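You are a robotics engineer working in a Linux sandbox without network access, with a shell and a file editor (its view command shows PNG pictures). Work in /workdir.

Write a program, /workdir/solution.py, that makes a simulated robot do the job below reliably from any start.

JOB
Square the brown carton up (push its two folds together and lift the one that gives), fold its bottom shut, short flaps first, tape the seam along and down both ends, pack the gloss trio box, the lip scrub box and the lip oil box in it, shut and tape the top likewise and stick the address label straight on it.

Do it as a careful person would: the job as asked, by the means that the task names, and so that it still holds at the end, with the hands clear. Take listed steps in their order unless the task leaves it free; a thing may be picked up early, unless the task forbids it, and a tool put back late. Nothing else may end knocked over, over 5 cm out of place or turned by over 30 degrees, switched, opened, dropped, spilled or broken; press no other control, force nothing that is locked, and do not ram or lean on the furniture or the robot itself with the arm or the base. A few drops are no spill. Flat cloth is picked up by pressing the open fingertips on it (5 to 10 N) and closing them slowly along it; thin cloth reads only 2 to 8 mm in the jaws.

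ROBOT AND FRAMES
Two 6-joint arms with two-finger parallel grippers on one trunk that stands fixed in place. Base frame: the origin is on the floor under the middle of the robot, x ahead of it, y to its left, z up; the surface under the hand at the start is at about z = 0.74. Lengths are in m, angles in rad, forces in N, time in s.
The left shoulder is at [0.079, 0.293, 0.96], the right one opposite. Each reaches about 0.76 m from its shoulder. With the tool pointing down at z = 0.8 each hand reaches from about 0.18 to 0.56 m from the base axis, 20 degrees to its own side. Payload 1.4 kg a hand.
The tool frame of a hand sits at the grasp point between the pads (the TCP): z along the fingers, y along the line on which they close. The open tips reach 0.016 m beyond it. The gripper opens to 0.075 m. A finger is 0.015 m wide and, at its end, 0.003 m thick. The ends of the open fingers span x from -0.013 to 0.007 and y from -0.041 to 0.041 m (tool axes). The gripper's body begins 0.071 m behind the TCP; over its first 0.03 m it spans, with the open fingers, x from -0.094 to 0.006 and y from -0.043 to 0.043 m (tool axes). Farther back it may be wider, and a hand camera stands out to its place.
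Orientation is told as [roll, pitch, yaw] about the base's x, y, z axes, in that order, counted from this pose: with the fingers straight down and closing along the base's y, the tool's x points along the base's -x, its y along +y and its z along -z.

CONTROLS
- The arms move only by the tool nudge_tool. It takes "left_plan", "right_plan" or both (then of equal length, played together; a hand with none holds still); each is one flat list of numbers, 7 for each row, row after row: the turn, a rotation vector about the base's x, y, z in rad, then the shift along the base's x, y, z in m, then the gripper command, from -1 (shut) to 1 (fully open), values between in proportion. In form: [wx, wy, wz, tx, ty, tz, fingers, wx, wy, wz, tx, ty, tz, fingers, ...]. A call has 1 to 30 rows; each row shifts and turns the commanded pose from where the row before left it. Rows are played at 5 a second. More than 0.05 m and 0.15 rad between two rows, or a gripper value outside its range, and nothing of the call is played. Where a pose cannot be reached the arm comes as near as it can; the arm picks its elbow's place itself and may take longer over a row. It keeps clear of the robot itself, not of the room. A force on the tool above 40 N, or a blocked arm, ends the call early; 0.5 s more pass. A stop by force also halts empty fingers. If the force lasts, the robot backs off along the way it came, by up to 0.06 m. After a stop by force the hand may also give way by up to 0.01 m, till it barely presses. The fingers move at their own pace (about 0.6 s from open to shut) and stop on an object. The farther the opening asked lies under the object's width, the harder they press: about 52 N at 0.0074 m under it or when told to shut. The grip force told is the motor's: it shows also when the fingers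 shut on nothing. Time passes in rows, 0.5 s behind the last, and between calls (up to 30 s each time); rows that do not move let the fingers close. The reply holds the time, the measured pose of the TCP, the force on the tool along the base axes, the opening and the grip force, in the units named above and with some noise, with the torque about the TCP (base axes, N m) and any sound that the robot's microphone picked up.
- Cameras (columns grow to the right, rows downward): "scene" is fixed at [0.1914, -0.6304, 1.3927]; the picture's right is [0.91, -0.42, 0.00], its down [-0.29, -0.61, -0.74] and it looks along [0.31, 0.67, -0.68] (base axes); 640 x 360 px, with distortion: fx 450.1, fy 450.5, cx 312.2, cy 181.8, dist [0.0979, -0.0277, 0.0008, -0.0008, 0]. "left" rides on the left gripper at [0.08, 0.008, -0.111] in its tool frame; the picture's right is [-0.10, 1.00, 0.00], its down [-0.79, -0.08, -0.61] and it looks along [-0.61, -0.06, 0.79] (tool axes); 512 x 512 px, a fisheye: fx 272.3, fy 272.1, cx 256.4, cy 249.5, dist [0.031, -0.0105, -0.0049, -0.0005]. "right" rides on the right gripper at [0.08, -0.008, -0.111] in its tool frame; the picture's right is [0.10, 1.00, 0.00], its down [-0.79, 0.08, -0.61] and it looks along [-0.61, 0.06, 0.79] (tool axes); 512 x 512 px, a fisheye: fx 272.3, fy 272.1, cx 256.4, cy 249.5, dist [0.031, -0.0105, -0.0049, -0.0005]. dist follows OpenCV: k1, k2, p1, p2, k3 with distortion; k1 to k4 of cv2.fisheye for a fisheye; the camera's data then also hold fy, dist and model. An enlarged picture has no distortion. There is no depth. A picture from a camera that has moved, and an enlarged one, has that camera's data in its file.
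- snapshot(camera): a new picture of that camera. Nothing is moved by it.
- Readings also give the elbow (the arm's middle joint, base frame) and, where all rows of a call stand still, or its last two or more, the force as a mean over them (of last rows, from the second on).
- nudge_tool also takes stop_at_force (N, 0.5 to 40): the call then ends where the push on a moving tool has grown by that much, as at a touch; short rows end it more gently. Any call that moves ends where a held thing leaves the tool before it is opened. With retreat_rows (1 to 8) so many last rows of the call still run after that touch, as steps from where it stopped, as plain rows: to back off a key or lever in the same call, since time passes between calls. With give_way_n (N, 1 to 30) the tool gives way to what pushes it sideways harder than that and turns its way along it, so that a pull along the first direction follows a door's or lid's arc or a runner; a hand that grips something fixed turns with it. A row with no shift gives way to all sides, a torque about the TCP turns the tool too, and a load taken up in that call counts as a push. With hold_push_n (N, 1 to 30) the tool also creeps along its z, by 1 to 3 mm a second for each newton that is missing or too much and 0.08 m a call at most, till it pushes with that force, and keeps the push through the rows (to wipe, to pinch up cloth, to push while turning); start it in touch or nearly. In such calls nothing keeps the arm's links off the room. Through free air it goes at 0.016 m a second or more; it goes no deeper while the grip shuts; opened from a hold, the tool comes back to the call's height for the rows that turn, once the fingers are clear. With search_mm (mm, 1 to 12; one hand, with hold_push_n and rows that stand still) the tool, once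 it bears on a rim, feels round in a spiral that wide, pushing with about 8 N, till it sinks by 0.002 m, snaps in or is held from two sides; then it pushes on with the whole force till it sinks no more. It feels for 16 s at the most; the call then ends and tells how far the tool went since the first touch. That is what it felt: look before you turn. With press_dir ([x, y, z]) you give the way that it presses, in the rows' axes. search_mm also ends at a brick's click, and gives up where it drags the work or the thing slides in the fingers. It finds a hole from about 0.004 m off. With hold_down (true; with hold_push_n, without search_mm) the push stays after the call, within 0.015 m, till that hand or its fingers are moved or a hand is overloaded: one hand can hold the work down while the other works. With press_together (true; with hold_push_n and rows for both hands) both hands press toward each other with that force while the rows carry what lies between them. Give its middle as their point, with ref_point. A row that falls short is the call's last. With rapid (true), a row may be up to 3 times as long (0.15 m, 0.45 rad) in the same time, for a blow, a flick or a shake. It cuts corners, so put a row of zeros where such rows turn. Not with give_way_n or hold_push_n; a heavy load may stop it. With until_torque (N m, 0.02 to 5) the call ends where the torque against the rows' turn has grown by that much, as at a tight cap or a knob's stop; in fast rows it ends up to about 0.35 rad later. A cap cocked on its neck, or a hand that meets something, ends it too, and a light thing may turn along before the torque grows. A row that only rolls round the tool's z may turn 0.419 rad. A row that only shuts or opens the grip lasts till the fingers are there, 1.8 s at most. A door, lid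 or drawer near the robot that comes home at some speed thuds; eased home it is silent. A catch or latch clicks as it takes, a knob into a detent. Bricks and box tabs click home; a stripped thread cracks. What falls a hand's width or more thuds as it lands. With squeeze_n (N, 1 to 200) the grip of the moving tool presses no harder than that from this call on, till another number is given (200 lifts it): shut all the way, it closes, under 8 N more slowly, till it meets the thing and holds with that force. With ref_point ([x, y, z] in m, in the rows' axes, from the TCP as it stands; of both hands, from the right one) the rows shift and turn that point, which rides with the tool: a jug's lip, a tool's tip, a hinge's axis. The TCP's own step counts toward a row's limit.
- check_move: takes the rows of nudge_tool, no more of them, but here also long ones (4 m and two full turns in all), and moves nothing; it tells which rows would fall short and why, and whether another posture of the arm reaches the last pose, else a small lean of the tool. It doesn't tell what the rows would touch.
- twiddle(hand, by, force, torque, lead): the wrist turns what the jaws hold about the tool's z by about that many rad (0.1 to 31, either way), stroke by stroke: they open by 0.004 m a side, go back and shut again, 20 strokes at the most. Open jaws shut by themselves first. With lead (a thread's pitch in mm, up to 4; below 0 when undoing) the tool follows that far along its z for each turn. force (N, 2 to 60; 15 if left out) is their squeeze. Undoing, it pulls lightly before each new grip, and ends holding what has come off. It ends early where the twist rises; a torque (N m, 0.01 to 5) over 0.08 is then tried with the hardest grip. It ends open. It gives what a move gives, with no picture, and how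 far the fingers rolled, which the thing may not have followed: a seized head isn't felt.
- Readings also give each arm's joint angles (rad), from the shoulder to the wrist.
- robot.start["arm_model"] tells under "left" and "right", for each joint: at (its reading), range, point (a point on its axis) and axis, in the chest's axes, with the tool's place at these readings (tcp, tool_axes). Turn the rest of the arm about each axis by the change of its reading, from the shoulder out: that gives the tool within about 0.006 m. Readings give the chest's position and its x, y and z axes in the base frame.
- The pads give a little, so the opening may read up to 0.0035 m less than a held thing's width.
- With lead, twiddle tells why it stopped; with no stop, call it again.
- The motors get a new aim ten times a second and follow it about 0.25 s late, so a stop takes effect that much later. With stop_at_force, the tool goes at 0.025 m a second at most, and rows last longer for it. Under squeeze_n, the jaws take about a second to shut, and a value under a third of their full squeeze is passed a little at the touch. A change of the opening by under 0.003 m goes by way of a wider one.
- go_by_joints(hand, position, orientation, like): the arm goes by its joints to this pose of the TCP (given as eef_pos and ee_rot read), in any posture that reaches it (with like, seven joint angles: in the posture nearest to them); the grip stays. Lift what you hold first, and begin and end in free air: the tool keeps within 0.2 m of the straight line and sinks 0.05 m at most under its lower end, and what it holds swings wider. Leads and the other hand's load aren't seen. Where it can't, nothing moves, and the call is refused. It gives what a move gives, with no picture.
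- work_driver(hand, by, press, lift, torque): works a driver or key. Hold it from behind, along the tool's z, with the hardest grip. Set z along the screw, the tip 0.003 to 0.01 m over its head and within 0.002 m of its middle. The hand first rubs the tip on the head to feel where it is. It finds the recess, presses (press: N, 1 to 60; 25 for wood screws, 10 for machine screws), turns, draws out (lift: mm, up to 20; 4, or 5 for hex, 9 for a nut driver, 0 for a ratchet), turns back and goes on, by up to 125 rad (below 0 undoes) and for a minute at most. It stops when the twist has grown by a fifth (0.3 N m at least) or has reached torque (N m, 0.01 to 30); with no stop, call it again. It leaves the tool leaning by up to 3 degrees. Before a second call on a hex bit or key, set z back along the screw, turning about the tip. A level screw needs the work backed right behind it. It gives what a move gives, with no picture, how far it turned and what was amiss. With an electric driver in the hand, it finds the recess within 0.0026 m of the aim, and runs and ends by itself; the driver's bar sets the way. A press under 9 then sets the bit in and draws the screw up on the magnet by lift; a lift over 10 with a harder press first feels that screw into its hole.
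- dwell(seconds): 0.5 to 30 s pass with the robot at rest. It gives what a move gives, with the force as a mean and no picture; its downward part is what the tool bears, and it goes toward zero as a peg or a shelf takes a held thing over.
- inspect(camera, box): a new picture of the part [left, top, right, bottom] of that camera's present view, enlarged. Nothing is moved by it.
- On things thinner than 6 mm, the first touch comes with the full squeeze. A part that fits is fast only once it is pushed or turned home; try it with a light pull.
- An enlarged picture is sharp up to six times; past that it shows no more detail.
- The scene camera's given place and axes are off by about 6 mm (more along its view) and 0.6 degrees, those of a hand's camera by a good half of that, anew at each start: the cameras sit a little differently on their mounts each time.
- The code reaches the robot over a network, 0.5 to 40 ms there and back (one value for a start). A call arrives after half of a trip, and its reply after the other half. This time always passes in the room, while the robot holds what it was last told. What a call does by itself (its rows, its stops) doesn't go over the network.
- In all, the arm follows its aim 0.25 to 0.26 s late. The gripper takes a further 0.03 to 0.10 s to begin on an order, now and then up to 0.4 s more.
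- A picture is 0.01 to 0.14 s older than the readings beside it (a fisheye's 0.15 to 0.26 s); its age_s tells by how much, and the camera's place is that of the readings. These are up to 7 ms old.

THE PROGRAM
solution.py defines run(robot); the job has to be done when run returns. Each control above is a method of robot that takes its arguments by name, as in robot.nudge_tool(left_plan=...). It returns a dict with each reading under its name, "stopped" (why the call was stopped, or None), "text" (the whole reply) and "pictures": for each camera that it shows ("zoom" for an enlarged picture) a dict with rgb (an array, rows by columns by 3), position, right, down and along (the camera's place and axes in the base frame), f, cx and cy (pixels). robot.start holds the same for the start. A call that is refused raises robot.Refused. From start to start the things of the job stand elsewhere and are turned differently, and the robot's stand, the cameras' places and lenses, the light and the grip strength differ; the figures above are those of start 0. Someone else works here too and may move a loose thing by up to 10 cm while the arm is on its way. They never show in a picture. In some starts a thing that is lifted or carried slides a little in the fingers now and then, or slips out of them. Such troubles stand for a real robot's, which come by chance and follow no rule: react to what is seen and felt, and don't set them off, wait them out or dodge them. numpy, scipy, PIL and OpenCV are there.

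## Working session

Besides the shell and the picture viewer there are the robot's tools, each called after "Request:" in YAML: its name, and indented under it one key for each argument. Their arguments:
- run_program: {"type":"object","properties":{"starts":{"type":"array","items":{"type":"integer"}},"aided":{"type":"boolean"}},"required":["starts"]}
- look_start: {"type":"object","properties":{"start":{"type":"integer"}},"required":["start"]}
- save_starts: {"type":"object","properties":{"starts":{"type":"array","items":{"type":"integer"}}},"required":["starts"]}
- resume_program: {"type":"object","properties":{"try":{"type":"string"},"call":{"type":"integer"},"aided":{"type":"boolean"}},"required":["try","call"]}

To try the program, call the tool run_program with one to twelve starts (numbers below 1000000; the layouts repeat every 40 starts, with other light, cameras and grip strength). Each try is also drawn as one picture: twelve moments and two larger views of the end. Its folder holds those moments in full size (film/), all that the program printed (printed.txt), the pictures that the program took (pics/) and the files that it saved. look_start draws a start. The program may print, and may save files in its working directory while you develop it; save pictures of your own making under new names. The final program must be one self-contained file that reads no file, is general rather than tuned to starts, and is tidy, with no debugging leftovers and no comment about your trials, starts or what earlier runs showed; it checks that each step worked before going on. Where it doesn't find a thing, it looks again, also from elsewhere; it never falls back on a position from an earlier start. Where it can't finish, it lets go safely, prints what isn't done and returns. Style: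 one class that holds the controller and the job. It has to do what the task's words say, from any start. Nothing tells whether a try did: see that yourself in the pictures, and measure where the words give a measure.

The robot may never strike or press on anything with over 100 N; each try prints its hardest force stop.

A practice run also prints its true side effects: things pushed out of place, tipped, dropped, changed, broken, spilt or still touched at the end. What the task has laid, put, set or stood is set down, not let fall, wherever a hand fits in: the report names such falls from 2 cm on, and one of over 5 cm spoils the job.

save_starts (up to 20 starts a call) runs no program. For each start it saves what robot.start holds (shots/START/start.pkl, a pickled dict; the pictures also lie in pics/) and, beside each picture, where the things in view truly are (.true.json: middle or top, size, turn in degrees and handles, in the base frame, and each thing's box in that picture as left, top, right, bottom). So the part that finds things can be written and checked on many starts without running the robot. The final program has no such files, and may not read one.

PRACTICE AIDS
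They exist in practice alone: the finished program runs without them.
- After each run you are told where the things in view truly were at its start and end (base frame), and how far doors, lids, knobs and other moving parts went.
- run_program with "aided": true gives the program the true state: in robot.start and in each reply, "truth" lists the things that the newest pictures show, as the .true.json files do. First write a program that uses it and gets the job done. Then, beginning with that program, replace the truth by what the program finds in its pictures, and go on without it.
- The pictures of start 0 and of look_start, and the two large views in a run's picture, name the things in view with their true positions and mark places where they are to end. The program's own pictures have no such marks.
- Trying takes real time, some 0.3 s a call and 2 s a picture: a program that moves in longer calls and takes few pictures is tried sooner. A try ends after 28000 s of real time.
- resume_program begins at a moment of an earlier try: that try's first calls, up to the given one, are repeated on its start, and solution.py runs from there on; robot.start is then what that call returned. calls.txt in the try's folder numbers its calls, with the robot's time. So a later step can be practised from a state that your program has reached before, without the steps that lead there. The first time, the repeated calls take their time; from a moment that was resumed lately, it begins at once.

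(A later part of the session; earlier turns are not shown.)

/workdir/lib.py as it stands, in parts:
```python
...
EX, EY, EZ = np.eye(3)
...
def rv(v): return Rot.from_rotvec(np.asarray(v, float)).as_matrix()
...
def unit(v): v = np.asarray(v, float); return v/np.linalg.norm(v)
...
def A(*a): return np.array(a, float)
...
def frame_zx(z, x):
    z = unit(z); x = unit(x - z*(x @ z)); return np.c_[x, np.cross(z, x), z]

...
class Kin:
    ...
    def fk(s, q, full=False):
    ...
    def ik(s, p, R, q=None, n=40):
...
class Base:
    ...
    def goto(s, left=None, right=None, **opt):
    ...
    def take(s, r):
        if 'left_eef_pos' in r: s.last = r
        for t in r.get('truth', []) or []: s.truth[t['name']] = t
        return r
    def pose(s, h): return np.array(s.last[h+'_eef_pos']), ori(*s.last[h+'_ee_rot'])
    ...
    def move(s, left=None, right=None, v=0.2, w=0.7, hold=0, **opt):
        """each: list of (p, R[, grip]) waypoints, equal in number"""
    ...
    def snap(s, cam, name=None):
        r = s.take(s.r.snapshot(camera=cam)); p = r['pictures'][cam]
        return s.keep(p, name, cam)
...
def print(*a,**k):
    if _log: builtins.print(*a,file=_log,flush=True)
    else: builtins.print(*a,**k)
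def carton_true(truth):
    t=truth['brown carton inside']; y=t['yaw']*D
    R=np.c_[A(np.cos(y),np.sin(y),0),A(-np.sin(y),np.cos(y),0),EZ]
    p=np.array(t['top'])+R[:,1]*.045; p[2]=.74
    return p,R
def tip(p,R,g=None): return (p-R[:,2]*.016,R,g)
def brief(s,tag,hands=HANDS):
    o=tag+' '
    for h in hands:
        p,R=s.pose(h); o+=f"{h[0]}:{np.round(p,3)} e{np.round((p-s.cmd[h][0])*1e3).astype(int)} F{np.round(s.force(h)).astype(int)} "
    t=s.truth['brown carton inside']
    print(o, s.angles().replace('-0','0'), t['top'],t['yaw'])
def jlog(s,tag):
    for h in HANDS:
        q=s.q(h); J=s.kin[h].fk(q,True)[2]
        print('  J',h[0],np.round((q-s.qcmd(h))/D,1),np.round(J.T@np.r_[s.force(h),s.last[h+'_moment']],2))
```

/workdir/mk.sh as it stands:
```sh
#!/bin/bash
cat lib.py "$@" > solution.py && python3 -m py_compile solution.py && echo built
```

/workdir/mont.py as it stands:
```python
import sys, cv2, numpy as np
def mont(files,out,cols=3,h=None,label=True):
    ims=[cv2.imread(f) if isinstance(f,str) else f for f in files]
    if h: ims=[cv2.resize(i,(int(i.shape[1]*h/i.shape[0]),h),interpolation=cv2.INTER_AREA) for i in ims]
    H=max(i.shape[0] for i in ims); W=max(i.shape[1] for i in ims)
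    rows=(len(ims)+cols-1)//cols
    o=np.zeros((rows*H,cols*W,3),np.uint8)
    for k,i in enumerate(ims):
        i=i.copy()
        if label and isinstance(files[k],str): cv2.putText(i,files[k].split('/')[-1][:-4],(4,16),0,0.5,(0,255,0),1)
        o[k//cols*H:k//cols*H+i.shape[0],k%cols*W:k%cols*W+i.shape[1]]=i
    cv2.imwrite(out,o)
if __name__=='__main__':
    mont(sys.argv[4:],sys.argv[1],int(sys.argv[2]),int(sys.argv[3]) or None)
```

View /workdir/v/a.png

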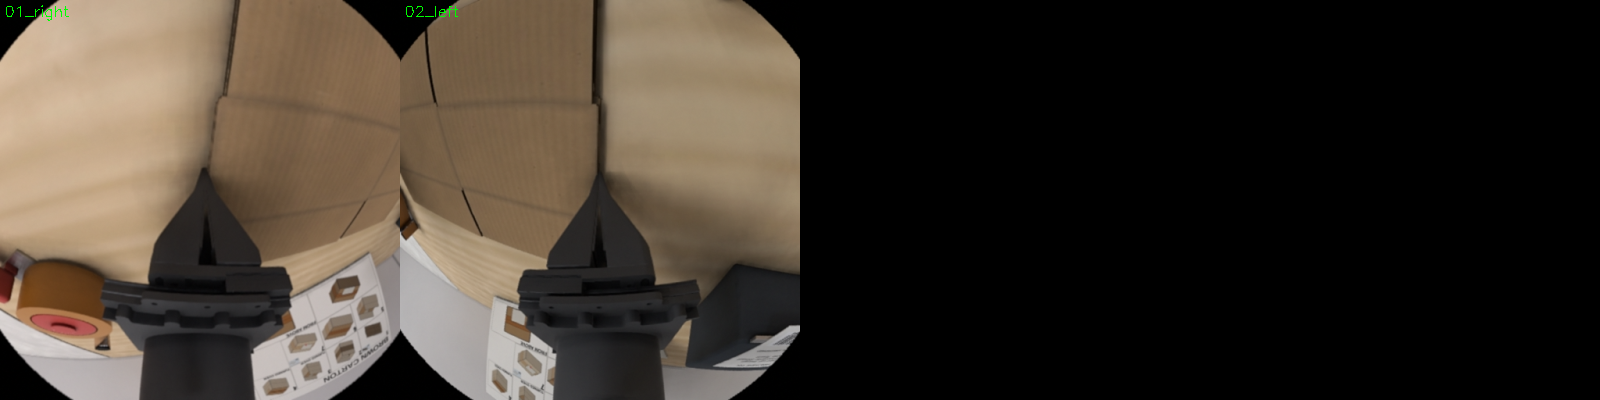

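```bash
cd /workdir
cat >> lib.py <<'EOF'
KP=A(80,80,80,10,10,10)
def ff(s,h,wp,F,at=A(0,0,.016)):
    p,R=wp[:2]; k=s.kin[h]; q,e=k.ik(p,R,s.q(h)); J=k.fk(q,True)[2]
    if e>1e-3: print('UNREACH',h,p,e)
    q=q+J.T@np.r_[F,np.cross(R@at,F)]/KP
    if np.any(q<k.lim[:,0]) or np.any(q>k.lim[:,1]): print('FFLIM',h,q)
    return (*k.fk(np.clip(q,k.lim[:,0]+.01,k.lim[:,1]-.01)),wp[2] if len(wp)>2 else None)
EOF
cat > e3.py <<'EOF'
def run(robot):
    s=Base(robot)
    c,C=carton_true(s.truth); u,w=C[:,0],C[:,1]
    def P(a,b,z): return c+C@A(a,b,z)
    RL=rv(w*-25*D)@frame_zx(-EZ,-w); RR=rv(w*25*D)@frame_zx(-EZ,-w)
    s.goto(left=tip(P(-.14,0,.06),RL,-1),right=tip(P(.30,0,.08),RR,-1),hold=2)
    s.move(left=tip(P(-.135,0,-.015),RL),right=tip(P(.295,0,-.015),RR),v=.08,hold=2); brief(s,'down'); jlog(s,'')
    for F,z in ((8,-.005),(12,0),(15,.02),(15,.035),(18,.035),(21,.035),(24,.035),(27,.035),(30,.035),(33,.035),(36,.035)):
        r=s.move(left=ff(s,'left',tip(P(-.113,0,-.012),RL),F*unit(u+EZ*max(z-.02,0)/.38)),right=ff(s,'right',tip(P(.275,0,z),RR),-F*unit(u+EZ*max(z-.02,0)/.38)),v=.03,hold=2); brief(s,f'push {F}'); jlog(s,'')
        if r['stopped'] or s.truth['brown carton left wall']['now']>20: break
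    s.snap('right'); s.snap('left')
EOF
./mk.sh e3.py
```

```text
built
```

Request:
run_program:
  starts: [26]
  aided: true

```text
start 26: the program ran to its end; ended at 25 s after 15 calls; force stops 0; side effects: parcel is still touched; parcel right is still touched; picture: runs/011_start26/film.png
truly, at the start (base frame, m): brown carton middle [0.428, -0.116, 0.742], turned -101.0 degrees; gloss trio box middle [0.338, 0.254, 0.753], turned 96.0 degrees; brown carton inside top [0.384, -0.107, 0.823], turned -101.0 degrees; lip scrub box middle [0.483, 0.357, 0.76], turned -58.0 degrees; lip oil box middle [0.317, 0.119, 0.756], turned 109.0 degrees; address label middle [0.579, 0.162, 0.815], turned -103.0 degrees; brown carton left bottom flap middle [0.348, -0.07, 0.748], turned to 0.0 degrees (shut 90.0, open 0.0); brown carton front bottom flap middle [0.338, -0.099, 0.742], turned to 0.0 degrees (shut 90.0, open 0.0); brown carton left wall middle [0.434, -0.086, 0.748], turned to 2.0 degrees (shut 90.0, open 0.0); brown carton back bottom flap middle [0.308, -0.256, 0.751], turned to 0.0 degrees (shut 90.0, open 0.0); brown carton back wall middle [0.398, -0.273, 0.751], turned to 178.0 degrees (shut 90.0, open 0.0); brown carton right bottom flap middle [0.307, -0.286, 0.745], turned to -0.0 degrees (shut 90.0, open 0.0); brown carton left top flap middle [0.52, -0.103, 0.748], turned to 0.0 degrees (shut 90.0, open 0.0); brown carton front top flap middle [0.518, -0.133, 0.742], turned to 0.0 degrees (shut 90.0, open 0.0); brown carton right wall middle [0.392, -0.303, 0.745], turned to 2.0 degrees (shut 90.0, open 0.0); label feeder middle [0.604, 0.156, 0.777], turned -103.0 degrees
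truly, at the end (base frame, m): brown carton middle [0.428, -0.116, 0.75], turned -102.0 degrees; gloss trio box middle [0.338, 0.254, 0.753], turned 96.0 degrees; brown carton inside top [0.386, -0.102, 0.832], turned -102.0 degrees; lip scrub box middle [0.483, 0.357, 0.76], turned -58.0 degrees; lip oil box middle [0.317, 0.119, 0.756], turned 109.0 degrees; address label middle [0.579, 0.162, 0.815], turned -103.0 degrees; brown carton left wall middle [0.435, -0.086, 0.755], turned to 2.0 degrees (shut 90.0, open 0.0); brown carton right wall middle [0.39, -0.302, 0.765], turned to 2.0 degrees (shut 90.0, open 0.0); brown carton back wall middle [0.397, -0.272, 0.77], turned to 178.0 degrees (shut 90.0, open 0.0); brown carton left bottom flap middle [0.349, -0.069, 0.755], turned to 0.0 degrees (shut 90.0, open 0.0); brown carton right bottom flap middle [0.305, -0.284, 0.765], turned to -0.0 degrees (shut 90.0, open 0.0); brown carton left top flap middle [0.52, -0.104, 0.754], turned to 0.0 degrees (shut 90.0, open 0.0); brown carton back bottom flap middle [0.307, -0.254, 0.77], turned to 0.0 degrees (shut 90.0, open 0.0); brown carton front bottom flap middle [0.339, -0.098, 0.75], turned to 0.1 degrees (shut 90.0, open 0.0); brown carton back top flap middle [0.486, -0.29, 0.769], turned to 0.0 degrees (shut 90.0, open 0.0); red tape gun middle [0.453, -0.576, 0.769], turned 21.0 degrees
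truly, parts that move: brown carton left bottom flap turns from 90 (shut) to 0 (open) degrees: 0 at the start, 0 to 0 on the way, 0 at the end; brown carton front bottom flap turns from 90 (shut) to 0 (open) degrees: 0 at the start, 0 to 0.1 on the way, 0.1 at the end; brown carton left wall turns from 90 (shut) to 0 (open) degrees: 2 at the start, 2 to 2 on the way, 2 at the end; brown carton back bottom flap turns from 90 (shut) to 0 (open) degrees: 0 at the start, 0 to 0 on the way, 0 at the end; brown carton back wall turns from 90 (shut) to 0 (open) degrees: 178 at the start, 178 to 178 on the way, 178 at the end; brown carton right bottom flap turns from 90 (shut) to 0 (open) degrees: -0 at the start, -0 to -0 on the way, -0 at the end; brown carton left top flap turns from 90 (shut) to 0 (open) degrees: 0 at the start, 0 to 0 on the way, 0 at the end; brown carton front top flap turns from 90 (shut) to 0 (open) degrees: 0 at the start, 0 to 0 on the way, 0 at the end
```

```bash
cd /workdir; R=$(ls -d runs/* | tail -1); sed 's/bbf.*ltf=[-0-9]*//; s/rbf.*rw=[-0-9]*//' $R/log.txt | grep -v ' J '; python3 mont.py v/a.png 4 400 $R/[0-9]*.png
```

```text
down l:[0.461 0.029 0.756] e[ 6  6 17] F[1 2 6] r:[ 0.368 -0.417  0.755] e[-2 -5 15] F[ 0 -3  8]   lw=2  [0.384, -0.107, 0.823] -101.0
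push 8 l:[ 0.45  -0.007  0.759] e[ 9 31  0] F[-8 12  3] r:[ 0.374 -0.384  0.755] e[  2 -28  -5] F[  2 -11   3]   lw=2  [0.385, -0.108, 0.825] -101.0
push 12 l:[ 0.45  -0.009  0.76 ] e[15 48 -9] F[ 0 13  2] r:[ 0.374 -0.383  0.756] e[  3 -44 -15] F[  2 -13   0]   lw=2  [0.385, -0.108, 0.825] -101.0
push 15 l:[ 0.45  -0.011  0.759] e[ 20  61 -17] F[-6 17  1] r:[ 0.375 -0.383  0.769] e[  4 -55 -28] F[  0 -14  -3]   lw=2  [0.385, -0.106, 0.827] -101.0
push 15 l:[ 0.45  -0.011  0.759] e[ 20  62 -20] F[-4 16  2] r:[ 0.373 -0.382  0.78 ] e[  2 -54 -30] F[  0 -14  -2]   lw=2  [0.386, -0.103, 0.83] -101.0
push 18 l:[ 0.45  -0.012  0.759] e[ 25  74 -28] F[-3 20  1] r:[ 0.373 -0.381  0.782] e[  3 -64 -34] F[ -1 -17  -3]   lw=2  [0.386, -0.102, 0.831] -101.0
push 21 l:[ 0.45  -0.012  0.759] e[ 32  86 -36] F[ 7 17  3] r:[ 0.373 -0.38   0.782] e[  3 -75 -39] F[ -3 -18  -1]   lw=2  [0.386, -0.102, 0.831] -102.0
push 24 l:[ 0.449 -0.014  0.76 ] e[ 38  97 -45] F[ 0 24  3] r:[ 0.373 -0.379  0.783] e[  4 -85 -45] F[ -3 -21  -2]   lw=2  [0.386, -0.102, 0.831] -102.0
push 27 l:[ 0.449 -0.015  0.76 ] e[ 45 107 -54] F[ 0 27  2] r:[ 0.373 -0.378  0.783] e[  5 -95 -52] F[ -6 -24   0]   lw=2  [0.386, -0.102, 0.831] -102.0
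push 30 l:[ 0.449 -0.016  0.761] e[ 53 117 -63] F[ 8 27  2] r:[ 0.374 -0.378  0.784] e[   6 -104  -58] F[ -4 -27  -2]   lw=2  [0.386, -0.102, 0.831] -102.0
push 33 l:[ 0.449 -0.017  0.761] e[ 61 126 -73] F[ 1 32  2] r:[ 0.374 -0.377  0.784] e[   7 -112  -65] F[ -4 -31  -1]   lw=2  [0.386, -0.102, 0.831] -102.0
   STOP stopped in row 5 (left hand): the arm was blocked (hand on something outside); the commanded pose is now the measured one
   TXT stops so far: 1
   TXT stopped in row 5 (left hand): the arm was blocked (hand on something outside); the commanded pose is now the measured one
push 36 l:[ 0.451 -0.008  0.758] e[0 0 0] F[3 1 0] r:[ 0.371 -0.384  0.783] e[0 0 0] F[ 0 -3 -1]   lw=2  [0.386, -0.102, 0.832] -102.0
```

View /workdir/v/a.png

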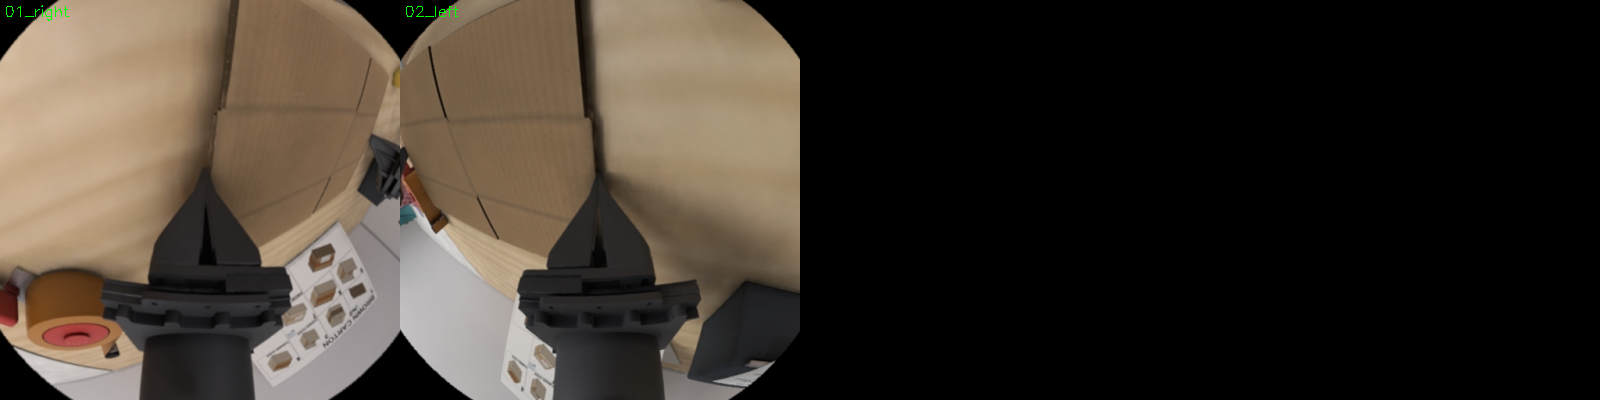

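```bash
cd /workdir
cat > e3.py <<'EOF'
def run(robot):
    s=Base(robot)
    c,C=carton_true(s.truth); u,w=C[:,0],C[:,1]
    def P(a,b,z): return c+C@A(a,b,z)
    def RL(a): return rv(w*-a*D)@frame_zx(-EZ,-w)
    def RR(a): return rv(w*a*D)@frame_zx(-EZ,-w)
    s.goto(left=tip(P(-.14,0,.06),RL(15),-1),right=tip(P(.30,0,.08),RR(15),-1),hold=2)
    s.move(left=tip(P(-.135,0,-.015),RL(15)),right=tip(P(.295,0,-.015),RR(15)),v=.08,hold=2); brief(s,'down')
    for F,z,a,b in ((8,-.005,15,15),(14,0,15,15),(14,.02,15,15),(20,.03,15,15),(20,.03,12,12),(20,.03,9,9),(20,.03,6,6),(20,.03,3,3),(20,.03,0,0),(20,.03,-3,-3),(20,.03,-6,-6)):
        r=s.move(left=ff(s,'left',tip(P(-.113,0,-.012),RL(a)),F*unit(u+EZ*max(z-.02,0)/.38)),right=ff(s,'right',tip(P(.275,0,z),RR(b)),-F*unit(u+EZ*max(z-.02,0)/.38)),v=.03,w=.15,hold=2); brief(s,f'push {F} {a} {np.arcsin(s.pose("left")[1][:,2]@u)/D:.1f} {-np.arcsin(s.pose("right")[1][:,2]@u)/D:.1f}')
        if r['stopped'] or s.truth['brown carton left wall']['now']>20: break
    s.snap('right'); s.snap('left')
EOF
./mk.sh e3.py
```

```text
built
```

Request:
run_program:
  starts: [26]
  aided: true

```text
start 26: the program ran to its end; ended at 24 s after 15 calls; force stops 0; side effects: parcel back is still touched; parcel left is still touched; picture: runs/012_start26/film.png
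truly, at the start (base frame, m): brown carton middle [0.428, -0.116, 0.742], turned -101.0 degrees; gloss trio box middle [0.338, 0.254, 0.753], turned 96.0 degrees; brown carton inside top [0.384, -0.107, 0.823], turned -101.0 degrees; lip scrub box middle [0.483, 0.357, 0.76], turned -58.0 degrees; lip oil box middle [0.317, 0.119, 0.756], turned 109.0 degrees; address label middle [0.579, 0.162, 0.815], turned -103.0 degrees; brown carton left bottom flap middle [0.348, -0.07, 0.748], turned to 0.0 degrees (shut 90.0, open 0.0); brown carton front bottom flap middle [0.338, -0.099, 0.742], turned to 0.0 degrees (shut 90.0, open 0.0); brown carton left wall middle [0.434, -0.086, 0.748], turned to 2.0 degrees (shut 90.0, open 0.0); brown carton back bottom flap middle [0.308, -0.256, 0.751], turned to 0.0 degrees (shut 90.0, open 0.0); brown carton back wall middle [0.398, -0.273, 0.751], turned to 178.0 degrees (shut 90.0, open 0.0); brown carton right bottom flap middle [0.307, -0.286, 0.745], turned to -0.0 degrees (shut 90.0, open 0.0); brown carton left top flap middle [0.52, -0.103, 0.748], turned to 0.0 degrees (shut 90.0, open 0.0); brown carton front top flap middle [0.518, -0.133, 0.742], turned to 0.0 degrees (shut 90.0, open 0.0); brown carton right wall middle [0.392, -0.303, 0.745], turned to 2.0 degrees (shut 90.0, open 0.0); label feeder middle [0.604, 0.156, 0.777], turned -103.0 degrees
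truly, at the end (base frame, m): brown carton middle [0.438, -0.117, 0.748], turned -104.0 degrees; gloss trio box middle [0.338, 0.254, 0.753], turned 96.0 degrees; brown carton inside top [0.396, -0.102, 0.829], turned -104.0 degrees; lip scrub box middle [0.483, 0.357, 0.76], turned -58.0 degrees; lip oil box middle [0.317, 0.119, 0.756], turned 109.0 degrees; address label middle [0.579, 0.162, 0.815], turned -103.0 degrees; brown carton left wall middle [0.445, -0.087, 0.753], turned to 2.1 degrees (shut 90.0, open 0.0); brown carton right wall middle [0.393, -0.301, 0.761], turned to 2.1 degrees (shut 90.0, open 0.0); brown carton back wall middle [0.4, -0.271, 0.766], turned to 177.9 degrees (shut 90.0, open 0.0); brown carton right bottom flap middle [0.308, -0.28, 0.761], turned to -0.0 degrees (shut 90.0, open 0.0); brown carton left top flap middle [0.53, -0.108, 0.753], turned to 0.0 degrees (shut 90.0, open 0.0); brown carton left bottom flap middle [0.36, -0.066, 0.753], turned to 0.0 degrees (shut 90.0, open 0.0); brown carton right top flap middle [0.478, -0.322, 0.761], turned to -0.0 degrees (shut 90.0, open 0.0); brown carton back bottom flap middle [0.311, -0.249, 0.766], turned to 0.0 degrees (shut 90.0, open 0.0); brown carton front top flap middle [0.527, -0.138, 0.748], turned to 0.0 degrees (shut 90.0, open 0.0); brown carton front bottom flap middle [0.349, -0.095, 0.748], turned to 0.2 degrees (shut 90.0, open 0.0)
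truly, parts that move: brown carton left bottom flap turns from 90 (shut) to 0 (open) degrees: 0 at the start, 0 to 0 on the way, 0 at the end; brown carton front bottom flap turns from 90 (shut) to 0 (open) degrees: 0 at the start, 0 to 0.2 on the way, 0.2 at the end; brown carton left wall turns from 90 (shut) to 0 (open) degrees: 2 at the start, 2 to 2.1 on the way, 2.1 at the end; brown carton back bottom flap turns from 90 (shut) to 0 (open) degrees: 0 at the start, 0 to 0 on the way, 0 at the end; brown carton back wall turns from 90 (shut) to 0 (open) degrees: 178 at the start, 177.9 to 178 on the way, 177.9 at the end; brown carton right bottom flap turns from 90 (shut) to 0 (open) degrees: -0 at the start, -0 to -0 on the way, -0 at the end; brown carton left top flap turns from 90 (shut) to 0 (open) degrees: 0 at the start, 0 to 0 on the way, 0 at the end; brown carton front top flap turns from 90 (shut) to 0 (open) degrees: 0 at the start, 0 to 0 on the way, 0 at the end
```

```bash
cd /workdir; R=$(ls -d runs/* | tail -1); sed 's/bbf.*ltf=[-0-9]*//; s/rbf.*rw=[-0-9]*//' $R/log.txt | grep -v ' J '; python3 mont.py v/a.png 4 400 $R/[0-9]*.png
```

```text
down l:[0.461 0.027 0.758] e[ 7  6 17] F[2 1 6] r:[ 0.369 -0.415  0.755] e[-2 -6 15] F[-1 -3  8]   lw=2  [0.384, -0.107, 0.823] -101.0
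push 8 15 18.4 17.5 l:[ 0.45  -0.012  0.759] e[ 8 34  1] F[-7 12  2] r:[ 0.374 -0.384  0.755] e[  0 -32  -2] F[  2 -10   4]   lw=2  [0.385, -0.11, 0.824] -101.0
push 14 15 18.8 17.7 l:[ 0.45  -0.015  0.76 ] e[ 17  64 -12] F[-1 15  2] r:[ 0.373 -0.383  0.756] e[  0 -56 -14] F[  2 -15   0]   lw=2  [0.385, -0.11, 0.824] -101.0
push 14 15 18.6 17.6 l:[ 0.45  -0.015  0.76 ] e[ 17  64 -12] F[-1 14  2] r:[ 0.374 -0.382  0.766] e[  1 -56 -25] F[  0 -14  -3]   lw=2  [0.385, -0.108, 0.826] -101.0
push 20 15 18.9 17.9 l:[ 0.45  -0.017  0.76 ] e[ 28  93 -30] F[-4 22  1] r:[ 0.373 -0.38   0.774] e[  1 -79 -36] F[ -3 -19  -3]   lw=2  [0.385, -0.106, 0.828] -101.0
push 20 12 17.4 16.5 l:[ 0.452 -0.017  0.76 ] e[ 30  97 -28] F[ 0 21  2] r:[ 0.375 -0.379  0.778] e[  2 -79 -29] F[ -2 -20  -1]   lw=2  [0.387, -0.105, 0.829] -101.0
push 20 9 14.6 13.5 l:[ 0.452 -0.018  0.761] e[ 30 101 -27] F[-6 24  2] r:[ 0.375 -0.378  0.78 ] e[  0 -80 -24] F[  1 -21  -2]   lw=2  [0.388, -0.104, 0.83] -101.0
push 20 6 11.5 10.5 l:[ 0.455 -0.018  0.761] e[ 33 104 -24] F[-6 25  1] r:[ 0.373 -0.376  0.78 ] e[ -4 -79 -22] F[  0 -19  -2]   lw=2  [0.391, -0.102, 0.83] -102.0
push 20 3 8.9 7.6 l:[ 0.459 -0.02   0.761] e[ 37 106 -21] F[-5 24  0] r:[ 0.372 -0.376  0.779] e[ -7 -79 -20] F[  0 -20  -2]   lw=2  [0.394, -0.103, 0.83] -103.0
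push 20 0 5.8 4.4 l:[ 0.461 -0.021  0.762] e[ 39 108 -18] F[-4 22  1] r:[ 0.372 -0.375  0.78 ] e[-10 -79 -16] F[  0 -21  -1]   lw=2  [0.395, -0.102, 0.83] -103.0
UNREACH left [ 0.4496 -0.0055  0.744 ] 0.002867699122083704
push 20 -3 3.6 1.3 l:[ 0.462 -0.021  0.762] e[ 42 109 -15] F[ 8 16  5] r:[ 0.372 -0.374  0.779] e[-12 -79 -14] F[  0 -20  -1]   lw=2  [0.396, -0.102, 0.83] -104.0
UNREACH left [ 0.4494 -0.0063  0.7439] 0.009076730157613332
push 20 -6 1.0 -1.7 l:[ 0.462 -0.022  0.762] e[ 44 107 -12] F[ 6 18  5] r:[ 0.372 -0.374  0.778] e[-15 -80 -12] F[  0 -20  -1]   lw=2  [0.396, -0.102, 0.829] -104.0
```

```bash
cd /workdir
cat > e4.py <<'EOF'
def run(robot):
    s=Base(robot)
    c,C=carton_true(s.truth); u,w=C[:,0],C[:,1]
    def P(a,b,z): return c+C@A(a,b,z)
    def RL(a): return rv(u*a*D)@frame_zx(-EZ,-u)
    def RR(a): return rv(w*a*D)@frame_zx(-EZ,-w)
    print(RL(20)[:,2],w)
    s.goto(left=tip(P(.10,-.16,.06),RL(15),-1),right=tip(P(.25,0.02,.08),RR(25),-1),hold=2)
    s.move(left=tip(P(.10,-.15,-.008),RL(15)),right=tip(P(.25,0.02,-.015),RR(25)),v=.08,hold=2); brief(s,'down'); s.snap('left')
    s.move(left=ff(s,'left',tip(P(.13,-.14,.0),RL(15)),0*w),v=.04,hold=2); brief(s,'side')
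    s.move(left=ff(s,'left',tip(P(.13,-.13,.0),RL(15)),4*w),v=.04,hold=2); brief(s,'push'); s.snap('left')
    for a in (15,30,45):
        s.move(left=ff(s,'left',tip(P(.13,-.05-.08*np.cos(a*D),.01+.08*np.sin(a*D)),RL(15)),3*w),v=.04,hold=2); brief(s,f'lift {a}')
    s.snap('left'); s.snap('right')
    s.move(left=tip(P(.13,-.16,.06),RL(15)),v=.04,hold=2); brief(s,'away')
    s.take(robot.dwell(seconds=10)); brief(s,'wait')
EOF
./mk.sh e4.py
```

```text
built
```

Request:
run_program:
  starts: [0]
  aided: true

```text
start 0: the program ran to its end; ended at 29 s after 13 calls; force stops 0; side effects: parcel back is still touched; picture: runs/013_start0/film.png
truly, at the start (base frame, m): brown carton middle [0.449, -0.05, 0.742], turned -96.0 degrees; gloss trio box middle [0.356, 0.224, 0.753], turned 102.0 degrees; brown carton inside top [0.404, -0.046, 0.823], turned -96.0 degrees; lip scrub box middle [0.492, 0.42, 0.76], turned 102.0 degrees; lip oil box middle [0.598, 0.069, 0.756], turned -23.0 degrees; address label middle [0.602, 0.258, 0.815], turned -55.0 degrees; brown carton left bottom flap middle [0.365, -0.012, 0.748], turned to 0.0 degrees (shut 90.0, open 0.0); brown carton front bottom flap middle [0.358, -0.042, 0.742], turned to 0.0 degrees (shut 90.0, open 0.0); brown carton back bottom flap middle [0.342, -0.201, 0.751], turned to 0.0 degrees (shut 90.0, open 0.0); brown carton left wall middle [0.452, -0.02, 0.748], turned to 2.0 degrees (shut 90.0, open 0.0); brown carton right bottom flap middle [0.343, -0.231, 0.745], turned to -0.0 degrees (shut 90.0, open 0.0); brown carton back wall middle [0.433, -0.21, 0.751], turned to 178.0 degrees (shut 90.0, open 0.0); brown carton right wall middle [0.43, -0.24, 0.745],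 turned to 2.0 degrees (shut 90.0, open 0.0); brown carton left top flap middle [0.539, -0.029, 0.748], turned to 0.0 degrees (shut 90.0, open 0.0); label feeder middle [0.623, 0.273, 0.777], turned -55.0 degrees; brown carton front top flap middle [0.54, -0.059, 0.742], turned to 0.0 degrees (shut 90.0, open 0.0)
truly, at the end (base frame, m): brown carton middle [0.463, -0.05, 0.746], turned -98.0 degrees; gloss trio box middle [0.356, 0.224, 0.753], turned 102.0 degrees; brown carton inside top [0.418, -0.046, 0.827], turned -98.0 degrees; lip scrub box middle [0.492, 0.42, 0.76], turned 102.0 degrees; lip oil box middle [0.598, 0.069, 0.756], turned -23.0 degrees; address label middle [0.602, 0.258, 0.815], turned -55.0 degrees; brown carton right wall middle [0.436, -0.238, 0.742], turned to 2.0 degrees (shut 90.0, open 0.0); brown carton back bottom flap middle [0.35, -0.195, 0.75], turned to -1.1 degrees (shut 90.0, open 0.0); brown carton back wall middle [0.44, -0.208, 0.749], turned to 178.0 degrees (shut 90.0, open 0.0); brown carton right bottom flap middle [0.349, -0.226, 0.742], turned to 0.0 degrees (shut 90.0, open 0.0); red tape gun middle [0.439, -0.434, 0.769], turned 4.0 degrees; brown carton back top flap middle [0.531, -0.221, 0.749], turned to 0.0 degrees (shut 90.0, open 0.0); brown carton front bottom flap middle [0.372, -0.037, 0.746], turned to -0.0 degrees (shut 90.0, open 0.0); brown carton left bottom flap middle [0.38, -0.008, 0.753], turned to 0.0 degrees (shut 90.0, open 0.0); brown carton left wall middle [0.467, -0.02, 0.753], turned to 2.0 degrees (shut 90.0, open 0.0); brown carton front top flap middle [0.553, -0.063, 0.746], turned to -0.0 degrees (shut 90.0, open 0.0)
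truly, parts that move: brown carton left bottom flap turns from 90 (shut) to 0 (open) degrees: 0 at the start, 0 to 0 on the way, 0 at the end; brown carton front bottom flap turns from 90 (shut) to 0 (open) degrees: 0 at the start, 0 to 0 on the way, -0 at the end; brown carton back bottom flap turns from 90 (shut) to 0 (open) degrees: 0 at the start, -1.1 to 0.1 on the way, -1.1 at the end; brown carton left wall turns from 90 (shut) to 0 (open) degrees: 2 at the start, 2 to 2 on the way, 2 at the end; brown carton right bottom flap turns from 90 (shut) to 0 (open) degrees: -0 at the start, -0 to -0 on the way, 0 at the end; brown carton back wall turns from 90 (shut) to 0 (open) degrees: 178 at the start, 178 to 178 on the way, 178 at the end; brown carton right wall turns from 90 (shut) to 0 (open) degrees: 2 at the start, 2 to 2 on the way, 2 at the end; brown carton left top flap turns from 90 (shut) to 0 (open) degrees: 0 at the start, 0 to 0 on the way, 0 at the end
```

```bash
cd /workdir; R=$(ls -d runs/* | tail -1); cat $R/log.txt | grep -v ' J '; python3 mont.py v/a.png 4 400 $R/[0-9]*.png
```

```text
[ 0.3401 -0.0358 -0.9397] [ 0.9945 -0.1045  0.    ]
down l:[ 0.281 -0.141  0.765] e[-4 -7 17] F[ 1 -2  2] r:[ 0.443 -0.31   0.762] e[ 1 -2 23] F[-2 -1  8]  bbf=0 btf=0 bw=178 fbf=0 ftf=0 lbf=0 ltf=0 lw=2 rbf=0 rtf=0 rw=2 [0.404, -0.049, 0.827] -96.0
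side l:[ 0.292 -0.17   0.763] e[ 0 -5  8] F[-3 11  1] r:[ 0.443 -0.31   0.762] e[ 1 -2 23] F[-1 -1  9]  bbf=0 btf=0 bw=178 fbf=0 ftf=0 lbf=0 ltf=0 lw=2 rbf=0 rtf=0 rw=2 [0.404, -0.049, 0.827] -96.0
push l:[ 0.307 -0.171  0.768] e[-19  -2   4] F[-4  3  1] r:[ 0.445 -0.309  0.762] e[ 3 -1 23] F[0 0 9]  bbf=0 btf=0 bw=178 fbf=0 ftf=0 lbf=0 ltf=0 lw=2 rbf=0 rtf=0 rw=2 [0.414, -0.047, 0.827] -97.0
lift 15 l:[ 0.315 -0.169  0.785] e[-7 -2 -6] F[-2  3  0] r:[ 0.445 -0.308  0.762] e[ 4  0 23] F[-1 -1  9]  bbf=-1 btf=0 bw=178 fbf=0 ftf=0 lbf=0 ltf=0 lw=2 rbf=0 rtf=0 rw=2 [0.418, -0.046, 0.827] -98.0
UNREACH left [ 0.3124 -0.1671  0.8055] 0.004780437765816857
lift 30 l:[ 0.321 -0.17   0.797] e[ -8  -5 -13] F[ 0 -3 -2] r:[ 0.445 -0.308  0.762] e[ 4  0 23] F[-1 -1  8]  bbf=-1 btf=0 bw=178 fbf=0 ftf=0 lbf=0 ltf=0 lw=2 rbf=0 rtf=0 rw=2 [0.418, -0.046, 0.827] -98.0
UNREACH left [ 0.3251 -0.1684  0.822 ] 0.014460084911019348
lift 45 l:[ 0.332 -0.161  0.806] e[ -5  -4 -19] F[ 2 -6 -3] r:[ 0.445 -0.308  0.762] e[ 4  0 23] F[-1 -2  8]  bbf=-1 btf=0 bw=178 fbf=0 ftf=0 lbf=0 ltf=0 lw=2 rbf=0 rtf=0 rw=2 [0.418, -0.046, 0.827] -98.0
away l:[ 0.276 -0.157  0.8  ] e[  4   6 -16] F[  4 -10  -1] r:[ 0.445 -0.308  0.762] e[ 4  0 23] F[-1  0  8]  bbf=-1 btf=0 bw=178 fbf=0 ftf=0 lbf=0 ltf=0 lw=2 rbf=0 rtf=0 rw=2 [0.418, -0.046, 0.827] -98.0
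wait l:[ 0.275 -0.157  0.8  ] e[  3   6 -15] F[ 3 -9 -2] r:[ 0.445 -0.308  0.762] e[ 4  0 23] F[-2 -1 10]  bbf=-1 btf=0 bw=178 fbf=0 ftf=0 lbf=0 ltf=0 lw=2 rbf=0 rtf=0 rw=2 [0.418, -0.046, 0.827] -98.0
```

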